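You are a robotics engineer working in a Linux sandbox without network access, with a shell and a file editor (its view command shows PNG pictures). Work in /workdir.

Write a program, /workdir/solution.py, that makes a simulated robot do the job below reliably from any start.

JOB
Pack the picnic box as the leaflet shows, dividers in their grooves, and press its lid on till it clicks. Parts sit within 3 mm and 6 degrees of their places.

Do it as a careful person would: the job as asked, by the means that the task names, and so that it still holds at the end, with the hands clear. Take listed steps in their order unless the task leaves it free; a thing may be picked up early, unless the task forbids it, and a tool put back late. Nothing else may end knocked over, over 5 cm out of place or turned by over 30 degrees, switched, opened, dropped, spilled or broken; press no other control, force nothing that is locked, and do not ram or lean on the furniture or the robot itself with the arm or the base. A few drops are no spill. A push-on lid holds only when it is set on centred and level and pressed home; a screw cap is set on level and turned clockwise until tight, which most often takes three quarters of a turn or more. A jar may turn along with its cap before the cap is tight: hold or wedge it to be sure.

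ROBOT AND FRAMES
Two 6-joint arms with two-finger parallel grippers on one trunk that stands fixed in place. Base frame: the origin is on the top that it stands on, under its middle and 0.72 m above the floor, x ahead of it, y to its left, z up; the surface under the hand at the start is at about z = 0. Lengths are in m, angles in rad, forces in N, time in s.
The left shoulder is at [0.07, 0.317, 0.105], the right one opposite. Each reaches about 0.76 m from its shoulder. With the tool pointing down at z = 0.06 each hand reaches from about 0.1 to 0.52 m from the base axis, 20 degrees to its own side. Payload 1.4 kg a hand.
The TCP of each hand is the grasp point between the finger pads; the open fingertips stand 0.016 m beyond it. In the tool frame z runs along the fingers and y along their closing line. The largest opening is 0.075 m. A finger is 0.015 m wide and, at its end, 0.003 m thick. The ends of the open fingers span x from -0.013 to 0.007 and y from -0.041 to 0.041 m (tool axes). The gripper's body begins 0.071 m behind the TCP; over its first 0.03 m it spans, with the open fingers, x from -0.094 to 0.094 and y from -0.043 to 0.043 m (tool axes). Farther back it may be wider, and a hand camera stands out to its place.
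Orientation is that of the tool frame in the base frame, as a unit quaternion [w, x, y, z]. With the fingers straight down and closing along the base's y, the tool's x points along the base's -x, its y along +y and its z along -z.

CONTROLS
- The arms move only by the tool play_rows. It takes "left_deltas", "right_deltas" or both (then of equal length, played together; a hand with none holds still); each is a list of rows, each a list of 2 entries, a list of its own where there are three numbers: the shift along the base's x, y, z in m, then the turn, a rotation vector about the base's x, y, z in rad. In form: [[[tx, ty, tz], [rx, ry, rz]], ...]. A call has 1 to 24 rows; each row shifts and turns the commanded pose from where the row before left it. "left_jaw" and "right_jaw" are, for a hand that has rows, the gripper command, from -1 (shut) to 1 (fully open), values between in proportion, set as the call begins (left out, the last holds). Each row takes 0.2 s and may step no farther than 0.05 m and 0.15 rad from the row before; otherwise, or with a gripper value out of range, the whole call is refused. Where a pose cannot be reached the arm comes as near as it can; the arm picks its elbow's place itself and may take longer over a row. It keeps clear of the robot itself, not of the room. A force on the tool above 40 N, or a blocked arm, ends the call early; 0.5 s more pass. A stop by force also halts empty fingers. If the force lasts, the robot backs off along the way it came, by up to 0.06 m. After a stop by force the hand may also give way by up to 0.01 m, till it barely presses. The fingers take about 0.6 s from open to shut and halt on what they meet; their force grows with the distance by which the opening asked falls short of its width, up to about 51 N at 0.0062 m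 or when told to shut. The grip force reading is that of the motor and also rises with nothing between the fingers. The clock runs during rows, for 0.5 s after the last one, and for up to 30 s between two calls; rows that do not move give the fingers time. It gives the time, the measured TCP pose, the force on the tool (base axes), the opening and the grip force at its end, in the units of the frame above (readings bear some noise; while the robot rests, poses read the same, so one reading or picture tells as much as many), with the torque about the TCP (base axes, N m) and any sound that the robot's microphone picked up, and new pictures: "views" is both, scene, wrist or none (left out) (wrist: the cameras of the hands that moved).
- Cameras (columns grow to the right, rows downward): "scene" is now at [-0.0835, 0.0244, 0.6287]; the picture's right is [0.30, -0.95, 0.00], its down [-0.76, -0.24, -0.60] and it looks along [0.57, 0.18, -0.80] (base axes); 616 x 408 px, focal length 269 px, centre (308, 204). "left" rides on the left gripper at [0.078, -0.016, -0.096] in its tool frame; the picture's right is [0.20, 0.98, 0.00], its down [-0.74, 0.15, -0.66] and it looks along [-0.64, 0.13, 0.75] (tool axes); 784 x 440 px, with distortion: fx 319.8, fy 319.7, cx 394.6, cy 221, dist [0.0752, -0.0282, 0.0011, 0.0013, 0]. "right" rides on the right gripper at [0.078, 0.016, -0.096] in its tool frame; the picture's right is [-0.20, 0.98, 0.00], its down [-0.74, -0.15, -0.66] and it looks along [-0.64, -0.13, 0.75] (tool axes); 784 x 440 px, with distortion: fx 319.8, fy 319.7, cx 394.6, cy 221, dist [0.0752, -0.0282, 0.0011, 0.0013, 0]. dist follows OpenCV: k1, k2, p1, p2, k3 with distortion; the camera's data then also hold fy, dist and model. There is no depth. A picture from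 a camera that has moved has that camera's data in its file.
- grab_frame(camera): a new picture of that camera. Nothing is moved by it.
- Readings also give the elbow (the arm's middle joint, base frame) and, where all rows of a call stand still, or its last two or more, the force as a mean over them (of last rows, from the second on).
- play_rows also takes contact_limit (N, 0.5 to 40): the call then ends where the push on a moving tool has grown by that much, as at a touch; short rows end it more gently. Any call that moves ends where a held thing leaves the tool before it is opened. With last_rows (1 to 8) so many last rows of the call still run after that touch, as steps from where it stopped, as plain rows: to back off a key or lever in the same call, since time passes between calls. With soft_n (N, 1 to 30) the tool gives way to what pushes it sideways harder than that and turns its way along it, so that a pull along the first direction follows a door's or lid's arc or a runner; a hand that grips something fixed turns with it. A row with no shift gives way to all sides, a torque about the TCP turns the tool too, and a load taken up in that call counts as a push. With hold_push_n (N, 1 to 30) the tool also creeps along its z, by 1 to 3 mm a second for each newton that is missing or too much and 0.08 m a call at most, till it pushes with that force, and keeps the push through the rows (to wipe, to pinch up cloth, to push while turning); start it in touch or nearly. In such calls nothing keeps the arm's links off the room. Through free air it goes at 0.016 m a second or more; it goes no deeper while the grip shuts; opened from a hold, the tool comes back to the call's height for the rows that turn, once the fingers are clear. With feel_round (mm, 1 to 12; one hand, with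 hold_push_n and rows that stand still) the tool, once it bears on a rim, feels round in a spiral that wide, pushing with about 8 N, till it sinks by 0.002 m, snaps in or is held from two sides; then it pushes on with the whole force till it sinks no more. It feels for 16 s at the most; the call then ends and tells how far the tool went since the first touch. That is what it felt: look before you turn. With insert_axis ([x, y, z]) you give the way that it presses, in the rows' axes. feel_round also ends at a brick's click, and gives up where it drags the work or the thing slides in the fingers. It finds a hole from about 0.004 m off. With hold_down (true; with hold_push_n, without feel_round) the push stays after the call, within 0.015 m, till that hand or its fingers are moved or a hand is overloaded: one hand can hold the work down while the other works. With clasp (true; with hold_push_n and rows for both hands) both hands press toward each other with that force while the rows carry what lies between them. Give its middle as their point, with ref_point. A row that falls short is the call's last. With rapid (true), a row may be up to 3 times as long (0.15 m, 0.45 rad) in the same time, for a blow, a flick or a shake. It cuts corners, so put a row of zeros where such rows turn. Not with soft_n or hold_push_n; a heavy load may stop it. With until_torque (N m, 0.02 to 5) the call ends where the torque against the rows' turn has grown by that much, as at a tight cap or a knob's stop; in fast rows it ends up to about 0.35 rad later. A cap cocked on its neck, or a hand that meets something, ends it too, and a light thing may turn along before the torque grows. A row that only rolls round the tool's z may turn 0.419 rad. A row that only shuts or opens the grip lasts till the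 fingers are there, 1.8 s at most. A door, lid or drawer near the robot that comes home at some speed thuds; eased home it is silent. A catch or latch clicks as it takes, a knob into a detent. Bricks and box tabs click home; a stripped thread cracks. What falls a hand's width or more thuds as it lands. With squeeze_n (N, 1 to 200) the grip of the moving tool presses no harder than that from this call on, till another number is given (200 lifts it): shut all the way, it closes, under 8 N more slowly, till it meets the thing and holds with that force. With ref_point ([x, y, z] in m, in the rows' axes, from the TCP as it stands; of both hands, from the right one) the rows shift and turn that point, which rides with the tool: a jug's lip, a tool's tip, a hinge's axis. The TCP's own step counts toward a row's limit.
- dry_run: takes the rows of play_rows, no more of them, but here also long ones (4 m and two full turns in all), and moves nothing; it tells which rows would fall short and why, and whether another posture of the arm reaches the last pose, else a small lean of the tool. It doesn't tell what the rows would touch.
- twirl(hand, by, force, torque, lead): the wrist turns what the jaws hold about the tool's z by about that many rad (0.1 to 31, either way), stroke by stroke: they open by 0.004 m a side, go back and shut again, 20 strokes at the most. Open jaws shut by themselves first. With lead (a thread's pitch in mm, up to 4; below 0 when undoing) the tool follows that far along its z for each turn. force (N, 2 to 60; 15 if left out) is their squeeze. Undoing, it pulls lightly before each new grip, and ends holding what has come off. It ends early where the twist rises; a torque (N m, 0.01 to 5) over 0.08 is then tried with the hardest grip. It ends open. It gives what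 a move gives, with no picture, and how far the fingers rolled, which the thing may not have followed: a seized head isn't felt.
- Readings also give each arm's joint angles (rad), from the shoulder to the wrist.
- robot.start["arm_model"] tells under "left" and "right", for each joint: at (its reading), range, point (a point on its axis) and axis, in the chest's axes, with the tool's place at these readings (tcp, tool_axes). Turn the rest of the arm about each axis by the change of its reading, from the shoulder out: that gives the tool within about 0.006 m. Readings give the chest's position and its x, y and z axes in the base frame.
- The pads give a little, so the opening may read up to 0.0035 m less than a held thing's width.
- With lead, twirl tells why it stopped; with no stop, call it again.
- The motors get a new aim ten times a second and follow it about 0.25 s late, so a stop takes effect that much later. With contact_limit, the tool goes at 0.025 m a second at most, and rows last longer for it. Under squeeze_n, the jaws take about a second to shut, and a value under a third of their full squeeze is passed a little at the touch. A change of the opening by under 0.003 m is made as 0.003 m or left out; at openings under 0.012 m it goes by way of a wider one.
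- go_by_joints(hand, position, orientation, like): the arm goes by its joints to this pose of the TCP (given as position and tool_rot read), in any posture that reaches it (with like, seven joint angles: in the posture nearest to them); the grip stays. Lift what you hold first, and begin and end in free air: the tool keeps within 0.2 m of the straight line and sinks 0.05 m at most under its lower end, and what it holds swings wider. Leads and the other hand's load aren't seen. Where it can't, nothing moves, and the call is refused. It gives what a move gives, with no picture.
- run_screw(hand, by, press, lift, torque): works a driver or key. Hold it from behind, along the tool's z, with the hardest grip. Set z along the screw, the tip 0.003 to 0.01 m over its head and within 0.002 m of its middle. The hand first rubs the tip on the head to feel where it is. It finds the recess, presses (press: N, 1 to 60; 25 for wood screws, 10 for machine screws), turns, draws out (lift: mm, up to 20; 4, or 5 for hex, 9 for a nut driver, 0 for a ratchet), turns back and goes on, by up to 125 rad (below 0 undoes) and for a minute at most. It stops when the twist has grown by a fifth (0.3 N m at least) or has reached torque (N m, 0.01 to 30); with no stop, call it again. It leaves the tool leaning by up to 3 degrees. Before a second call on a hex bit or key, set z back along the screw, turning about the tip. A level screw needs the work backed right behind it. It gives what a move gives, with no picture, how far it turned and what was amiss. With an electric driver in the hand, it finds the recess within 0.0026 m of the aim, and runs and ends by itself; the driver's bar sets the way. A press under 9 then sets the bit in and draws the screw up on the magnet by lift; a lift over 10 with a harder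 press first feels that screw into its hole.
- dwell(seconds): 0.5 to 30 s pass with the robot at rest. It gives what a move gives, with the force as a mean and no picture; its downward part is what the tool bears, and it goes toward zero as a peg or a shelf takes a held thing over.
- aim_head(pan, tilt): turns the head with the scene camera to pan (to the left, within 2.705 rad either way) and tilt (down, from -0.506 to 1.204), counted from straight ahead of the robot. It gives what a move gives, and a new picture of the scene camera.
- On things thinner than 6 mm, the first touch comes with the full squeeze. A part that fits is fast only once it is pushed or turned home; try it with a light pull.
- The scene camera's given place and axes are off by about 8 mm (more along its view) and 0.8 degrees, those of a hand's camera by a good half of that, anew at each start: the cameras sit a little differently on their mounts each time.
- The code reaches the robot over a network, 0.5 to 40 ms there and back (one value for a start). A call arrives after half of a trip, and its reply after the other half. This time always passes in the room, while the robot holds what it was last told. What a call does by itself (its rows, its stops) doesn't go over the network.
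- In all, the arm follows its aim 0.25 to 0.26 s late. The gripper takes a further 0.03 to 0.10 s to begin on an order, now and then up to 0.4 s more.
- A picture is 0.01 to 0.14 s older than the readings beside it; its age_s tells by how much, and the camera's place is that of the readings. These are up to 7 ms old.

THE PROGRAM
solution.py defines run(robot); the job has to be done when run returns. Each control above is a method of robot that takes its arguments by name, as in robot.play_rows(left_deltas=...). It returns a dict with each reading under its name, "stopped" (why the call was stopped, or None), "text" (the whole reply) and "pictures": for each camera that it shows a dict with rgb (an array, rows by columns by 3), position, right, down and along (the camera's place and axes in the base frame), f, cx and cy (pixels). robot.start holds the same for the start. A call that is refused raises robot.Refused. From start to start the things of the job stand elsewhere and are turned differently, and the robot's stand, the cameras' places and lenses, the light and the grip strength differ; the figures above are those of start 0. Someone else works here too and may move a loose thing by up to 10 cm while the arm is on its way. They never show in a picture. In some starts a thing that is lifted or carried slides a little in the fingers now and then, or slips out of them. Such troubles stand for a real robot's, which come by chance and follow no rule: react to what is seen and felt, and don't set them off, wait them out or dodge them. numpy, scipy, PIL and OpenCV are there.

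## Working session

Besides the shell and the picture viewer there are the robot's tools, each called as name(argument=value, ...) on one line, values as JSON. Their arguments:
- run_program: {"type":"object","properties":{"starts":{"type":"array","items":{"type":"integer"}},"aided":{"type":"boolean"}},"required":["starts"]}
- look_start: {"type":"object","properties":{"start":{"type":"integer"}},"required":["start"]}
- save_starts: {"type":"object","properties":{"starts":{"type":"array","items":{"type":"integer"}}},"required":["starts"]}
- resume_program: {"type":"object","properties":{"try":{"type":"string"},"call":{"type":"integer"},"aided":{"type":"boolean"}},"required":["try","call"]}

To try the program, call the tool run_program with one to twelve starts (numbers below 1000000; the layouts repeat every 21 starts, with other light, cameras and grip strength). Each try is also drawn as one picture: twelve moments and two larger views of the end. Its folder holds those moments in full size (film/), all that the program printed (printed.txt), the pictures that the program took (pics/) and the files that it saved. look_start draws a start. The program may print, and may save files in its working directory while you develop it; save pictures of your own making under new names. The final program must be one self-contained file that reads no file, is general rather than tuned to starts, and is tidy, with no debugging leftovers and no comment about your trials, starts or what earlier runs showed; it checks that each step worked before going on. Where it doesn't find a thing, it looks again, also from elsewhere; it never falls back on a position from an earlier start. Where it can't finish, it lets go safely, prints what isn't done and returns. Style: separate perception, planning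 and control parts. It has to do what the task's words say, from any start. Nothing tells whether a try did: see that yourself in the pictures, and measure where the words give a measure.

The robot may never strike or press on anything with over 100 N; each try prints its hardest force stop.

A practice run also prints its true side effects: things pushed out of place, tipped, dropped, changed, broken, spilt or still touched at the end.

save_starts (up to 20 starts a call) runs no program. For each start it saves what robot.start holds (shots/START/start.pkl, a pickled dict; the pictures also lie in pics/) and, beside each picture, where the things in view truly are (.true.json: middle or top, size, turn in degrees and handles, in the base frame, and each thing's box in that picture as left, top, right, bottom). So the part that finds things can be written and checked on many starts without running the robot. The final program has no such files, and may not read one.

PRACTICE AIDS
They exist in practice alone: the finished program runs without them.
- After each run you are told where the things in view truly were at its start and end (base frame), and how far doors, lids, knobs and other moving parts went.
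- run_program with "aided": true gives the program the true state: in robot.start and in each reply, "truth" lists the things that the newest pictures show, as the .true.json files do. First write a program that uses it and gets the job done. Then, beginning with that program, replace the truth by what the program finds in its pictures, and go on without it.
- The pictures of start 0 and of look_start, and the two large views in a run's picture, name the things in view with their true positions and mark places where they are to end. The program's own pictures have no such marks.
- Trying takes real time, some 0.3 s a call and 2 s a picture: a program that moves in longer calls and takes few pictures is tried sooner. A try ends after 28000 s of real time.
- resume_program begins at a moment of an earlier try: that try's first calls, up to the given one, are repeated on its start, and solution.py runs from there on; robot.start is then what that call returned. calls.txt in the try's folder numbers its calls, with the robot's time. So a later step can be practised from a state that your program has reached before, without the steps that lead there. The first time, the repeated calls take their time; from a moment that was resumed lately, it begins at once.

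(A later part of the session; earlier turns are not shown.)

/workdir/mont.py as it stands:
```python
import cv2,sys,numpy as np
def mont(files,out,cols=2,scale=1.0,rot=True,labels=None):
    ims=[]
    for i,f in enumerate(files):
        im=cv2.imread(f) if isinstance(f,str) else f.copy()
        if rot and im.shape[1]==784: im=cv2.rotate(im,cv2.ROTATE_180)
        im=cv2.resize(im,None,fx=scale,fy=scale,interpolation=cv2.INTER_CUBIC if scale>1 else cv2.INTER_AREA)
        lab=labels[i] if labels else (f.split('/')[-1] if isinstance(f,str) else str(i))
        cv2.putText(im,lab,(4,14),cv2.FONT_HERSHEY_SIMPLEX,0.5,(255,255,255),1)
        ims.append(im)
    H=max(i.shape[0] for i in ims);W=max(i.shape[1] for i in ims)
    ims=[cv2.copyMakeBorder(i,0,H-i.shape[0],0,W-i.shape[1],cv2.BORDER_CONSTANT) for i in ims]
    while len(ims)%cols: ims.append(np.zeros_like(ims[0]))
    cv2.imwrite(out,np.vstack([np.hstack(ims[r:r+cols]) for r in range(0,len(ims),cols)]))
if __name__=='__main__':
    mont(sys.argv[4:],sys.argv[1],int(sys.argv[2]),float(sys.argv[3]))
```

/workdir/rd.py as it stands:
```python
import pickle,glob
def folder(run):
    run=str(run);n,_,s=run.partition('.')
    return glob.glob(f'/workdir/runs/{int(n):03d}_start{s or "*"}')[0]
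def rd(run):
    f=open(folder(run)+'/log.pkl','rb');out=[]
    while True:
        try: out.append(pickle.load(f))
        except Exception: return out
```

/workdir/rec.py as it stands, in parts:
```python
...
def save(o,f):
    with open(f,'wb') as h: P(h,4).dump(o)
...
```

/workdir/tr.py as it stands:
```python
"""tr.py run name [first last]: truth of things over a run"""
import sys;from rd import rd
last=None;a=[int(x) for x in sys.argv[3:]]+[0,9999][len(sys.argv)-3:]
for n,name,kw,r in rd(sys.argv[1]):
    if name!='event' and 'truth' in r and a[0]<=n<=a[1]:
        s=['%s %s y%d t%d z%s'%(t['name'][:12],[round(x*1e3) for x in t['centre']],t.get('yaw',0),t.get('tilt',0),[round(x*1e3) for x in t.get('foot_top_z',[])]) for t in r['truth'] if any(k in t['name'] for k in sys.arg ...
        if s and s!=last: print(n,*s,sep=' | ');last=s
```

```bash
cd /workdir; python3 tr.py 14.4 "omelette" 70 126; python3 zm.py 14.4 2 330 260 73:385:290 79:385:290 84:385:290 97:385:290 103:385:290 108:385:290
```

```text
70 | omelette sli [260, 169, 21] y-27 t0 z[6, 35] | omelette sli [328, -32, 20] y-142 t15 z[0, 39]
71 | omelette sli [261, 168, 83] y-27 t0 z[68, 97] | omelette sli [328, -32, 20] y-142 t15 z[0, 39]
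72 | omelette sli [352, 233, 82] y-135 t1 z[67, 97] | omelette sli [328, -32, 20] y-142 t15 z[0, 39]
74 | omelette sli [354, 235, 60] y-135 t0 z[46, 75] | omelette sli [328, -32, 20] y-142 t15 z[0, 39]
76 | omelette sli [354, 234, 60] y-135 t0 z[45, 74] | omelette sli [328, -32, 20] y-142 t15 z[0, 39]
78 | omelette sli [354, 234, 25] y-135 t0 z[10, 39] | omelette sli [328, -32, 20] y-142 t15 z[0, 39]
80 | omelette sli [354, 234, 27] y-135 t1 z[12, 42] | omelette sli [328, -32, 20] y-142 t15 z[0, 39]
82 | omelette sli [354, 233, 25] y-135 t0 z[10, 39] | omelette sli [328, -32, 20] y-142 t15 z[0, 39]
92 | omelette sli [354, 233, 25] y-135 t0 z[10, 39] | omelette sli [329, -34, 19] y-143 t15 z[0, 39]
93 | omelette sli [354, 233, 25] y-135 t0 z[10, 39] | omelette sli [328, -34, 85] y-143 t15 z[65, 105]
94 | omelette sli [354, 233, 25] y-135 t0 z[10, 39] | omelette sli [333, 203, 78] y-135 t0 z[63, 92]
96 | omelette sli [354, 233, 25] y-135 t0 z[10, 39] | omelette sli [338, 218, 61] y-135 t1 z[46, 76]
98 | omelette sli [354, 233, 25] y-135 t0 z[10, 39] | omelette sli [336, 217, 56] y-135 t1 z[41, 70]
100 | omelette sli [354, 233, 25] y-135 t0 z[10, 39] | omelette sli [338, 218, 56] y-135 t1 z[41, 71]
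102 | omelette sli [354, 233, 25] y-135 t0 z[10, 39] | omelette sli [338, 221, 27] y-135 t1 z[12, 42]
104 | omelette sli [354, 234, 25] y-135 t0 z[10, 39] | omelette sli [337, 221, 25] y-135 t1 z[10, 40]
106 | omelette sli [354, 234, 25] y-135 t0 z[10, 39] | omelette sli [337, 220, 25] y-135 t0 z[10, 39]
120 | omelette sli [352, 235, 25] y-136 t0 z[10, 39] | omelette sli [337, 220, 25] y-135 t0 z[10, 39]
121 | omelette sli [352, 234, 80] y-137 t4 z[65, 96] | omelette sli [337, 220, 70] y-135 t1 z[55, 85]
122 | omelette sli [354, 233, 82] y-137 t4 z[67, 97] | omelette sli [339, 219, 72] y-135 t1 z[57, 86]
125 | omelette sli [354, 233, 82] y-137 t4 z[67, 97] | omelette sli [339, 219, 71] y-135 t1 z[57, 86]
73 fingers 0.93/138/-0.1 | mat 1.00/165/0.0 | box 1.00/137/-0.1 | long divider 0.80/102/-0.3 | short divider 0.88/84/0.2 | red cup 0.83/35/-0.1 | omelette 0.83/60/-0.1
79 fingers 0.95/132/-0.0 | mat 1.00/183/0.0 | box 0.98/164/0.1 | long divider 1.00/64/-0.1 | short divider 0.85/116/0.2 | omelette 0.61/33/-0.0
84 fingers 0.93/163/-0.1 | mat 1.00/150/0.0 | box 0.99/136/-0.1 | long divider 0.95/93/-0.0 | short divider 0.84/88/0.2 | red cup 0.78/23/0.0 | omelette 0.89/38/-0.0
97 fingers 0.87/140/0.0 | mat 0.99/149/-0.0 | box 0.87/262/-0.7 | long divider 1.00/58/0.2 | short divider 0.47/49/0.0 | red cup 0.93/54/0.2 | omelette 0.51/47/0.1 | omelette 0.83/60/-0.1
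103 fingers 0.86/135/0.1 | mat 0.77/119/-0.0 | box 0.84/314/-0.6 | long divider 0.78/36/0.1 | short divider 0.41/46/-0.1 | red cup 0.85/39/0.2 | omelette 0.00/19/-0.0 | omelette 0.70/27/-0.1
108 fingers 0.93/168/0.1 | mat 0.98/150/-0.1 | box 0.82/254/-0.7 | long divider 0.65/84/0.0 | short divider 0.42/65/0.1 | red cup 0.92/65/0.2 | omelette 0.96/27/-0.0 | omelette 0.86/51/0.0
```

View /workdir/v/a.png

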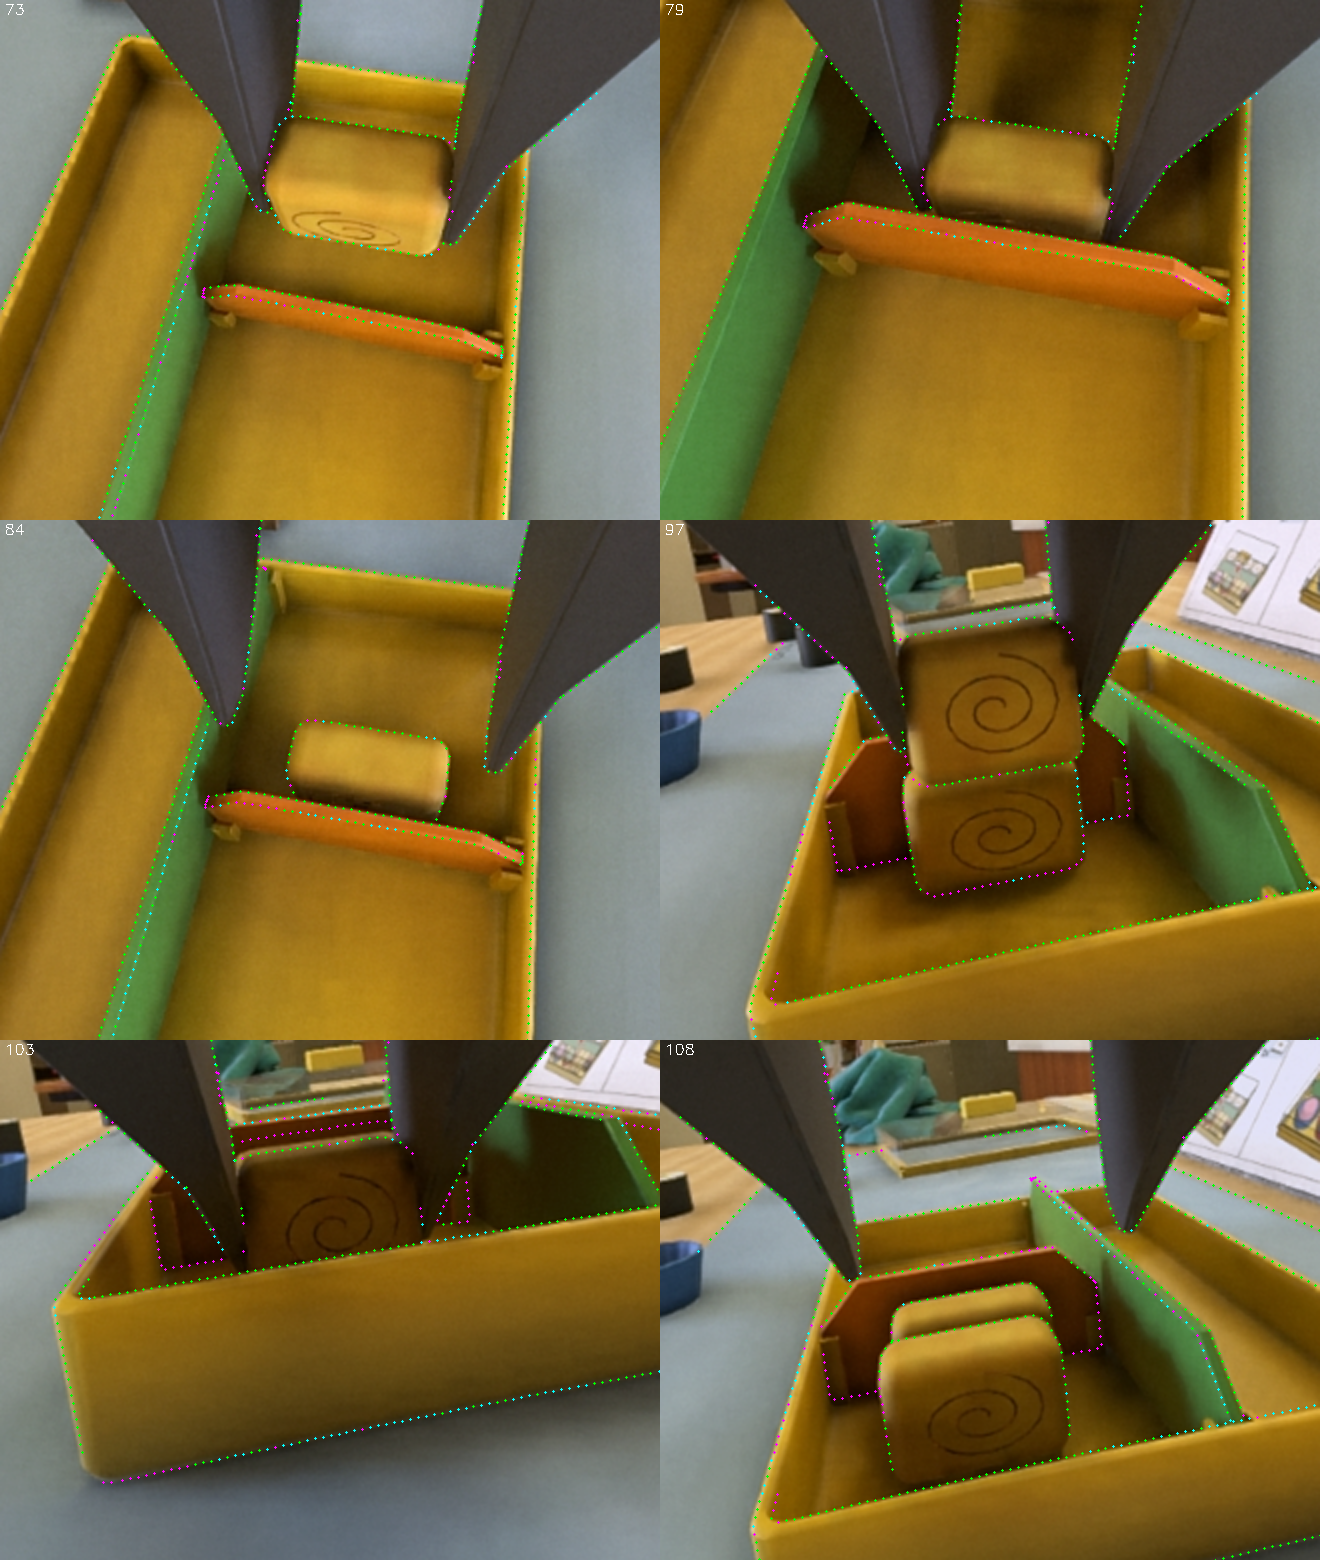

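```bash
cd /workdir; grep -n -B12 -A6 "STOP" runs/014_start9/dev.txt | cut -c1-330 | sed 's/mat [0-9./]* | //' | grep -v "look" | head -40; ls runs/014_start9/film | head -30; cat rd.py
```

```text
80-  58  105.8   209    slide [ 0.4 -0.2  1.6  1.9  4.  -0.1] [0.6 0.9 3.8]
82-  59  105.8   210    miss [-0.1  1.5 -2.6 11.2 15.2 -1.2]
83-  60  107.6   213    slide [-0.3 -1.6  2.3 -6.2  3.7  0. ] [ 1.  -2.4  8.6]
85-  61  107.6   214    miss [-0.3  1.7 -3.  12.6  4.3  1.6]
86-  62  109.3   217    slide [ 0.1 -1.7  3.  -0.8 -0.5 -3.1] [ 1.5 -3.9 11.4]
88-  63  109.3   219    miss [-0.5  1.7 -3.2  5.8  8.8  3.4]
89-  64  110.7   221  shut 25.5 29.8 6.1
90-  65  113.0   226    slide [-0.6 -0.6 -1.2 -0.7 -4.3 -0.8] [ 0.3 -0.4 -0.6]
91-  65  113.0   226 bring room 7.775544786076375
92:  66  115.6   231 STOP stopped in row 10 (right hand): the force on the tool passed its limit at 50 N (the readings are from after the stop) (hand on the robot's body); the commanded pose is now the measured one [('stopped in row 10 (right hand)', "the force on the tool passed its limit at 50 N (the readings are from after th
93-  66  115.6   231 SETBACK stopped in row 10 (right hand): the force on the tool passed its limit at 50 N (the readings are from after the stop) (hand on the robot's body); the commanded pose is now the measured one
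94-  66  115.6   231 ===  pink cake
95-  67  116.3   233  shut 25.0 29.8 4.3
96-  67  116.3   233 bring room 7.775544786076375
97-  68  118.9   239    travel [ -1.8 -12.8  -1.8 -40.3  24.6  54.5]
00_0s.png
01_19s.png
02_32s.png
03_51s.png
04_70s.png
05_92s.png
06_109s.png
07_134s.png
08_162s.png
09_194s.png
10_219s.png
11_249s.png
import pickle,glob
def folder(run):
    run=str(run);n,_,s=run.partition('.')
    return glob.glob(f'/workdir/runs/{int(n):03d}_start{s or "*"}')[0]
def rd(run):
    f=open(folder(run)+'/log.pkl','rb');out=[]
    while True:
        try: out.append(pickle.load(f))
        except Exception: return out
```

```bash
cd /workdir; cat > a.py <<'E'
from rd import rd
import numpy as np
np.set_printoptions(precision=3,suppress=True,linewidth=200)
from main import *
for n,name,kw,r in rd('14.9'):
    if 58<=n<=68 and name=='play_rows':
        w,*x=r['right_tool_rot'];R=Rotation.from_quat([*x,w]).as_matrix()
        print(n,np.array(r['right_position']),'z',R[:,2],'x',R[:,0],r['right_wrist_force'])
        if n==66:
            print(np.cumsum(np.array(kw['right_deltas']).reshape(-1,6),0)[:12]);print(r['text'][:600])
E
python3 a.py; python3 -c "
from PIL import Image
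a=Image.open('/workdir/runs/014_start9/film/06_109s.png');print(a.size);a.save('/workdir/v/a.png')"
```

```text
58 [0.074 0.043 0.03 ] z [-0.215  0.372 -0.903] x [-0.682 -0.719 -0.133] [0.6, 0.9, 3.8]
60 [0.074 0.043 0.03 ] z [-0.231  0.377 -0.897] x [-0.686 -0.717 -0.124] [1.0, -2.4, 8.6]
62 [0.073 0.043 0.03 ] z [-0.234  0.388 -0.892] x [-0.688 -0.714 -0.13 ] [1.5, -3.9, 11.4]
64 [0.074 0.043 0.028] z [-0.231  0.387 -0.893] x [-0.686 -0.715 -0.132] [1.2, 0.4, 3.4]
65 [0.075 0.043 0.098] z [-0.227  0.387 -0.894] x [-0.686 -0.715 -0.135] [0.3, -0.4, -0.6]
66 [ 0.071 -0.013  0.142] z [-0.002  0.064 -0.998] x [-0.985 -0.173 -0.01 ] [4.1, -4.0, 2.0]
[[-0.002 -0.03   0.016 -0.028 -0.002 -0.052]
 [-0.003 -0.059  0.034 -0.08  -0.001 -0.156]
 [-0.004 -0.076  0.047 -0.127 -0.003 -0.26 ]
 [-0.003 -0.085  0.056 -0.169 -0.009 -0.366]
 [-0.003 -0.085  0.06  -0.206 -0.018 -0.472]
 [-0.001 -0.074  0.059 -0.246 -0.036 -0.604]
 [ 0.002 -0.05   0.051 -0.278 -0.058 -0.737]
 [ 0.006 -0.021  0.04  -0.298 -0.081 -0.842]
 [ 0.009  0.006  0.029 -0.31  -0.099 -0.921]
 [ 0.014  0.04   0.014 -0.318 -0.12  -0.999]
 [ 0.015  0.054  0.008 -0.32  -0.128 -1.025]
 [ 0.018  0.076 -0.002 -0.322 -0.135 -1.05 ]]
clock: 115.6
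left_position: [0.259, 0.3659, 0.1497]
left_tool_rot: [0.034, -0.105, 0.994, 0.024]
left_wrist_force: [-0.2, -0.1, -0.1]
left_wrist_torque: [0.01, 0.0, 0.04]
left_grip_width: 0.0587
left_gripper_force: 0.0
left_joint angles: [-0.278, -0.134, 0.0, 1.843, 1.358, 1.606, -0.068]
left_elbow: [0.045, 0.2962, 0.3672]
right_position: [0.0715, -0.0127, 0.1424]
right_tool_rot: [0.002, -0.087, 0.996, 0.032]
right_wrist_force: [4.1, -4.0, 2.0]
right_wrist_torque: [0.44, 0.83, 0.39]
right_grip_width: 0.025
right_gripper_force: 3.6
right_joint angles: [1.381, 0.049, 0.0, 1.707, 1.323, 1.559, 1.
67 [ 0.072 -0.012  0.142] z [ 0.002  0.066 -0.998] x [-0.985 -0.171 -0.014] [4.2, -2.4, 2.4]
68 [0.097 0.132 0.098] z [ 0.198  0.147 -0.969] x [-0.948  0.281 -0.151] [-0.2, -3.0, -0.6]
(640, 400)
```

View /workdir/v/a.png

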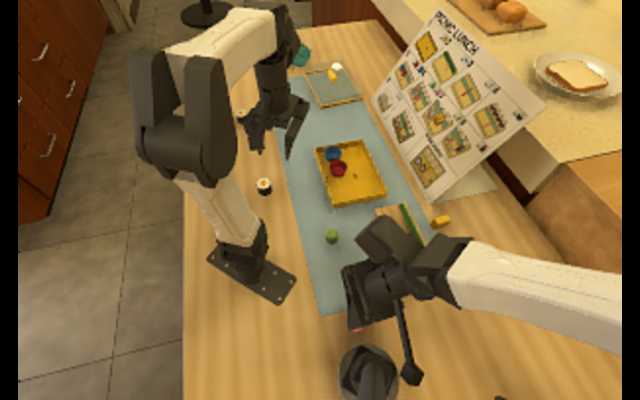

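```bash
cd /workdir; sed -n '/=== *green cake/,$p' runs/014_start3/dev.txt | grep -v -E "slide|travel| miss" | cut -c1-200 | sed 's/mat [0-9./]* | //; s/long divider/LD/; s/short divider/SD/;s/fingers [0-9./]* | //' | head -30; cat zm.py
```

```text
  72  112.2   240 ===  green cake
  72  112.2   240 pick green cake left [1.7 9. ] [169.8 180.9  21.1] tilt 14 True
  74  115.2   247   look left 0.7s box 0.72/184 | red cup 0.76/66 | WIDE | green cake 0.86/44
  76  118.5   254   look left 0.5s box 0.64/145 | WIDE | red cup 0.98/41 | green cake 0.81/52
  78  120.9   258   look left 0.5s box 0.62/118 | green cake 0.95/59
  79  123.3   262  shut 25.5 29.8 11.9
  80  125.5   267 bring room 1.3844734018384728
  83  134.8   289   look left 0.3s box 0.93/187 | roll 0.97/64 | blue cup 0.82/96 | red cup 0.95/63 | pink cake 1.00/47 | green cake 0.34/41
  83  134.8   289 SETBACK it is not seen in the fingers
  83  134.8   289 ===  green cake
  84  135.9   291  shut 23.900000000000002 29.8 4.5
  84  135.9   291 bring room 1.8433459563160828
  86  136.9   295   look left 0.3s box 0.97/186 | roll 0.95/62 | blue cup 0.86/98 | red cup 0.91/65 | pink cake 0.98/48 | green cake 0.39/41
  86  136.9   295 SETBACK it is not seen in the fingers
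  86  136.9   295 ===  green cake
  87  138.1   298  shut 23.900000000000002 29.8 3.9
  87  138.1   298 bring room 10.0
  90  147.4   320   look left 0.5s box 0.94/72 | roll 0.95/75 | green cake 0.71/38 | roll found 1.12 0.57/21
  92  150.7   329   look left 0.3s box 0.77/52 | roll 0.98/107 | green cake 0.61/36
  95  153.8   336   look left 0.4s box 0.94/67 | roll 0.98/82 | roll 1.00/26 | green cake 0.91/45
  95  153.8   336 DONE green cake inf [-127.3 -106.6   -5.6   -0.2    0.3   -0. ]
  95  153.8   336 ===  green cake
  95  153.8   337 pick green cake left [ 1.3 10. ] [398.6 427.6  21.5] tilt 15 True
  97  155.6   341   look left 0.4s box 0.91/68 | roll 1.00/82 | roll 1.00/31 | green cake 0.89/45
  99  158.4   346   look left 0.3s box 0.93/59 | roll 0.98/94 | roll 1.00/28 | green cake 0.92/52
 101  160.8   351   look left 0.6s box 0.74/53 | roll 0.99/105 | roll 1.00/17 | green cake 0.83/58
 102  163.6   355  shut 24.7 29.8 1.9
 103  165.5   360 bring room 2.9051891968209067
 105  167.3   366   look left 0.3s box 0.97/158 | blue cup 0.82/77 | red cup 0.80/65 | pink cake 0.92/39 | green cake 0.48/42 | lid 0.93/40
 107  169.5   372   look left 0.3s box 0.97/178 | blue cup 0.80/70 | red cup 0.84/68 | pink cake 0.88/41 | green cake 0.55/42
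"""zm.py run scale w h  idx:x:y ... : zoomed crops (rotated coords), raw and with outline"""
import sys,glob,rec
from main import *
from mont import mont
from rd import folder;d=folder(sys.argv[1]);s=float(sys.argv[2]);w,h=int(sys.argv[3]),int(sys.argv[4]);ims=[];lab=[]
for a in sys.argv[5:]:
    i,x,y=map(int,a.split(':'))
    sc,name,data,truth=rec.load(glob.glob(f'{d}/snap/{i:04d}*.pkl')[0]);sc.observe(name,data);print(i,' | '.join(f'{k} {m.support:.2f}/{m.count}/{m.dbg[4]:.1f}' for k,m in sc.fits if m))
    im=cv2.cvtColor(sc.picture.rgb.clip(0,255).astype('u1'),cv2.COLOR_RGB2BGR)
    if sc.close: im=cv2.rotate(im,cv2.ROTATE_180)
    x0,y0=x-w//2,y-h//2
    im=cv2.resize(cv2.copyMakeBorder(im,200,200,200,200,0)[y0+200:y0+200+h,x0+200:x0+200+w],None,fx=s,fy=s,interpolation=cv2.INTER_CUBIC)
    for n,m in sc.fits:
        if m is None: continue
        o,e,st,miss,sw=m.dbg
        for u,k,dd in zip(o.pixels,st,miss):
            if sc.close: u=sc.picture.size-1-u
            cv2.circle(im,tuple(np.round((u-(x0,y0)+.5)*s-.5).astype(int)),1,(0,255,0) if k>.1 and abs(dd)<.5 else (255,255,0) if k>.1 and abs(dd)<1 else (255,0,255),-1)
    ims.append(im);lab.append(str(i))
mont(ims,'/workdir/v/a.png',max(1,int(1600/(w*s))) if len(ims)>1 else 1,1,labels=lab,rot=False)
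```

```bash
cd /workdir; python3 zm.py 14.3 2.5 200 180 74:385:300 78:385:280 83:385:280 90:385:280 107:385:280 111:385:280 | cut -c1-200; python3 tr.py 14.3 "rice cake,fluted" 100 118 | cut -c1-260
```

```text
74 fingers 0.90/178/-0.1 | box 0.72/184/-0.2 | red cup 0.76/66/0.1 | green cake 0.86/44/-0.0
78 fingers 0.96/178/-0.1 | box 0.62/118/-0.0 | green cake 0.95/59/0.1
83 fingers 0.90/165/-0.2 | box 0.93/187/0.1 | roll 0.97/64/0.1 | blue cup 0.82/96/0.2 | red cup 0.89/64/0.1 | pink cake 1.00/47/0.2 | green cake 0.60/45/-0.1
90 fingers 0.95/169/-0.3 | box 0.94/72/-0.0 | roll 0.95/75/-0.1 | green cake 0.83/41/0.2 | roll found 1.20 0.64/22/-0.0
107 fingers 0.91/173/-0.3 | box 0.97/178/0.1 | blue cup 0.80/70/0.1 | red cup 0.84/68/0.3 | pink cake 0.88/41/0.2 | green cake 0.60/42/-0.1
100 | fluted cup [422, 302, 21] y1 t0 z[10, 33] | rice cake [422, 301, 30] y12 t0 z[14, 45] | fluted cup [385, 265, 21] y116 t0 z[10, 33] | rice cake [401, 430, 22] y-88 t0 z[6, 37]
102 | fluted cup [422, 302, 21] y1 t0 z[10, 33] | rice cake [422, 301, 30] y12 t0 z[14, 45] | fluted cup [385, 265, 21] y116 t0 z[10, 33] | rice cake [401, 430, 22] y-88 t1 z[6, 37]
103 | fluted cup [422, 302, 21] y1 t0 z[10, 33] | rice cake [422, 301, 30] y12 t0 z[14, 45] | fluted cup [385, 265, 21] y116 t0 z[10, 33] | rice cake [402, 431, 82] y-88 t1 z[66, 97]
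104 | fluted cup [422, 302, 21] y1 t0 z[10, 33] | rice cake [422, 301, 30] y12 t0 z[14, 45] | fluted cup [385, 265, 21] y116 t0 z[10, 33] | rice cake [386, 267, 83] y-108 t1 z[67, 98]
106 | fluted cup [422, 302, 21] y1 t0 z[10, 33] | rice cake [422, 301, 30] y12 t0 z[14, 45] | fluted cup [385, 265, 21] y116 t0 z[10, 33] | rice cake [386, 264, 67] y-108 t1 z[51, 83]
108 | fluted cup [422, 302, 21] y1 t0 z[10, 33] | rice cake [422, 301, 30] y12 t0 z[14, 45] | fluted cup [385, 265, 21] y116 t0 z[10, 33] | rice cake [387, 264, 32] y-108 t1 z[16, 48]
110 | fluted cup [422, 302, 21] y1 t0 z[10, 33] | rice cake [422, 301, 30] y12 t0 z[14, 45] | fluted cup [385, 265, 21] y116 t0 z[10, 33] | rice cake [388, 263, 30] y-109 t0 z[14, 45]Traceback (most recent call last):
  File "/workdir/zm.py", line 8, in <module>
    sc,name,data,truth=rec.load(glob.glob(f'{d}/snap/{i:04d}*.pkl')[0]);sc.observe(name,data);print(i,' | '.join(f'{k} {m.support:.2f}/{m.count}/{m.dbg[4]:.1f}' for k,m in sc.fits if m))
                                ~~~~~~~~~~~~~~~~~~~~~~~~~~~~~~~~~~~^^^
IndexError: list index out of range
```

View /workdir/v/a.png

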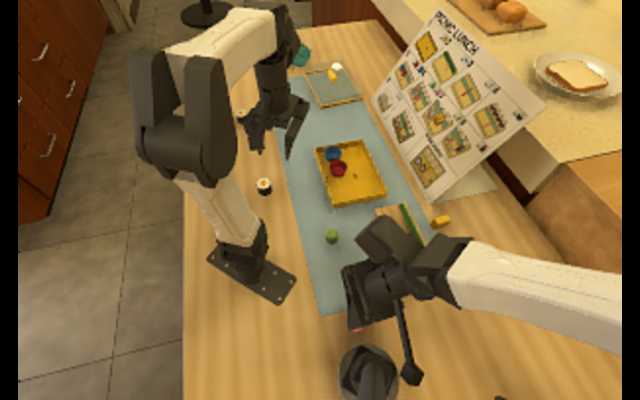

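```bash
cd /workdir; ls runs/014_start3/snap | grep -E "^01[01]" | tr '\n' ' '; python3 zm.py 14.3 2.5 200 180 74:385:300 78:385:280 83:385:280 90:385:280 107:385:280 112:385:280 | cut -c1-200 | tail -1
```

```text
0101l.pkl 0105l.pkl 0107l.pkl 0109l.pkl 0112l.pkl 112 fingers 0.90/188/-0.2 | box 0.95/184/0.1 | blue cup 0.96/50/-0.0 | red cup 0.89/87/0.0 | pink cake 0.96/26/0.1 | green cake 0.77/44/-0.1 | lid 0.61/18/0.0
```

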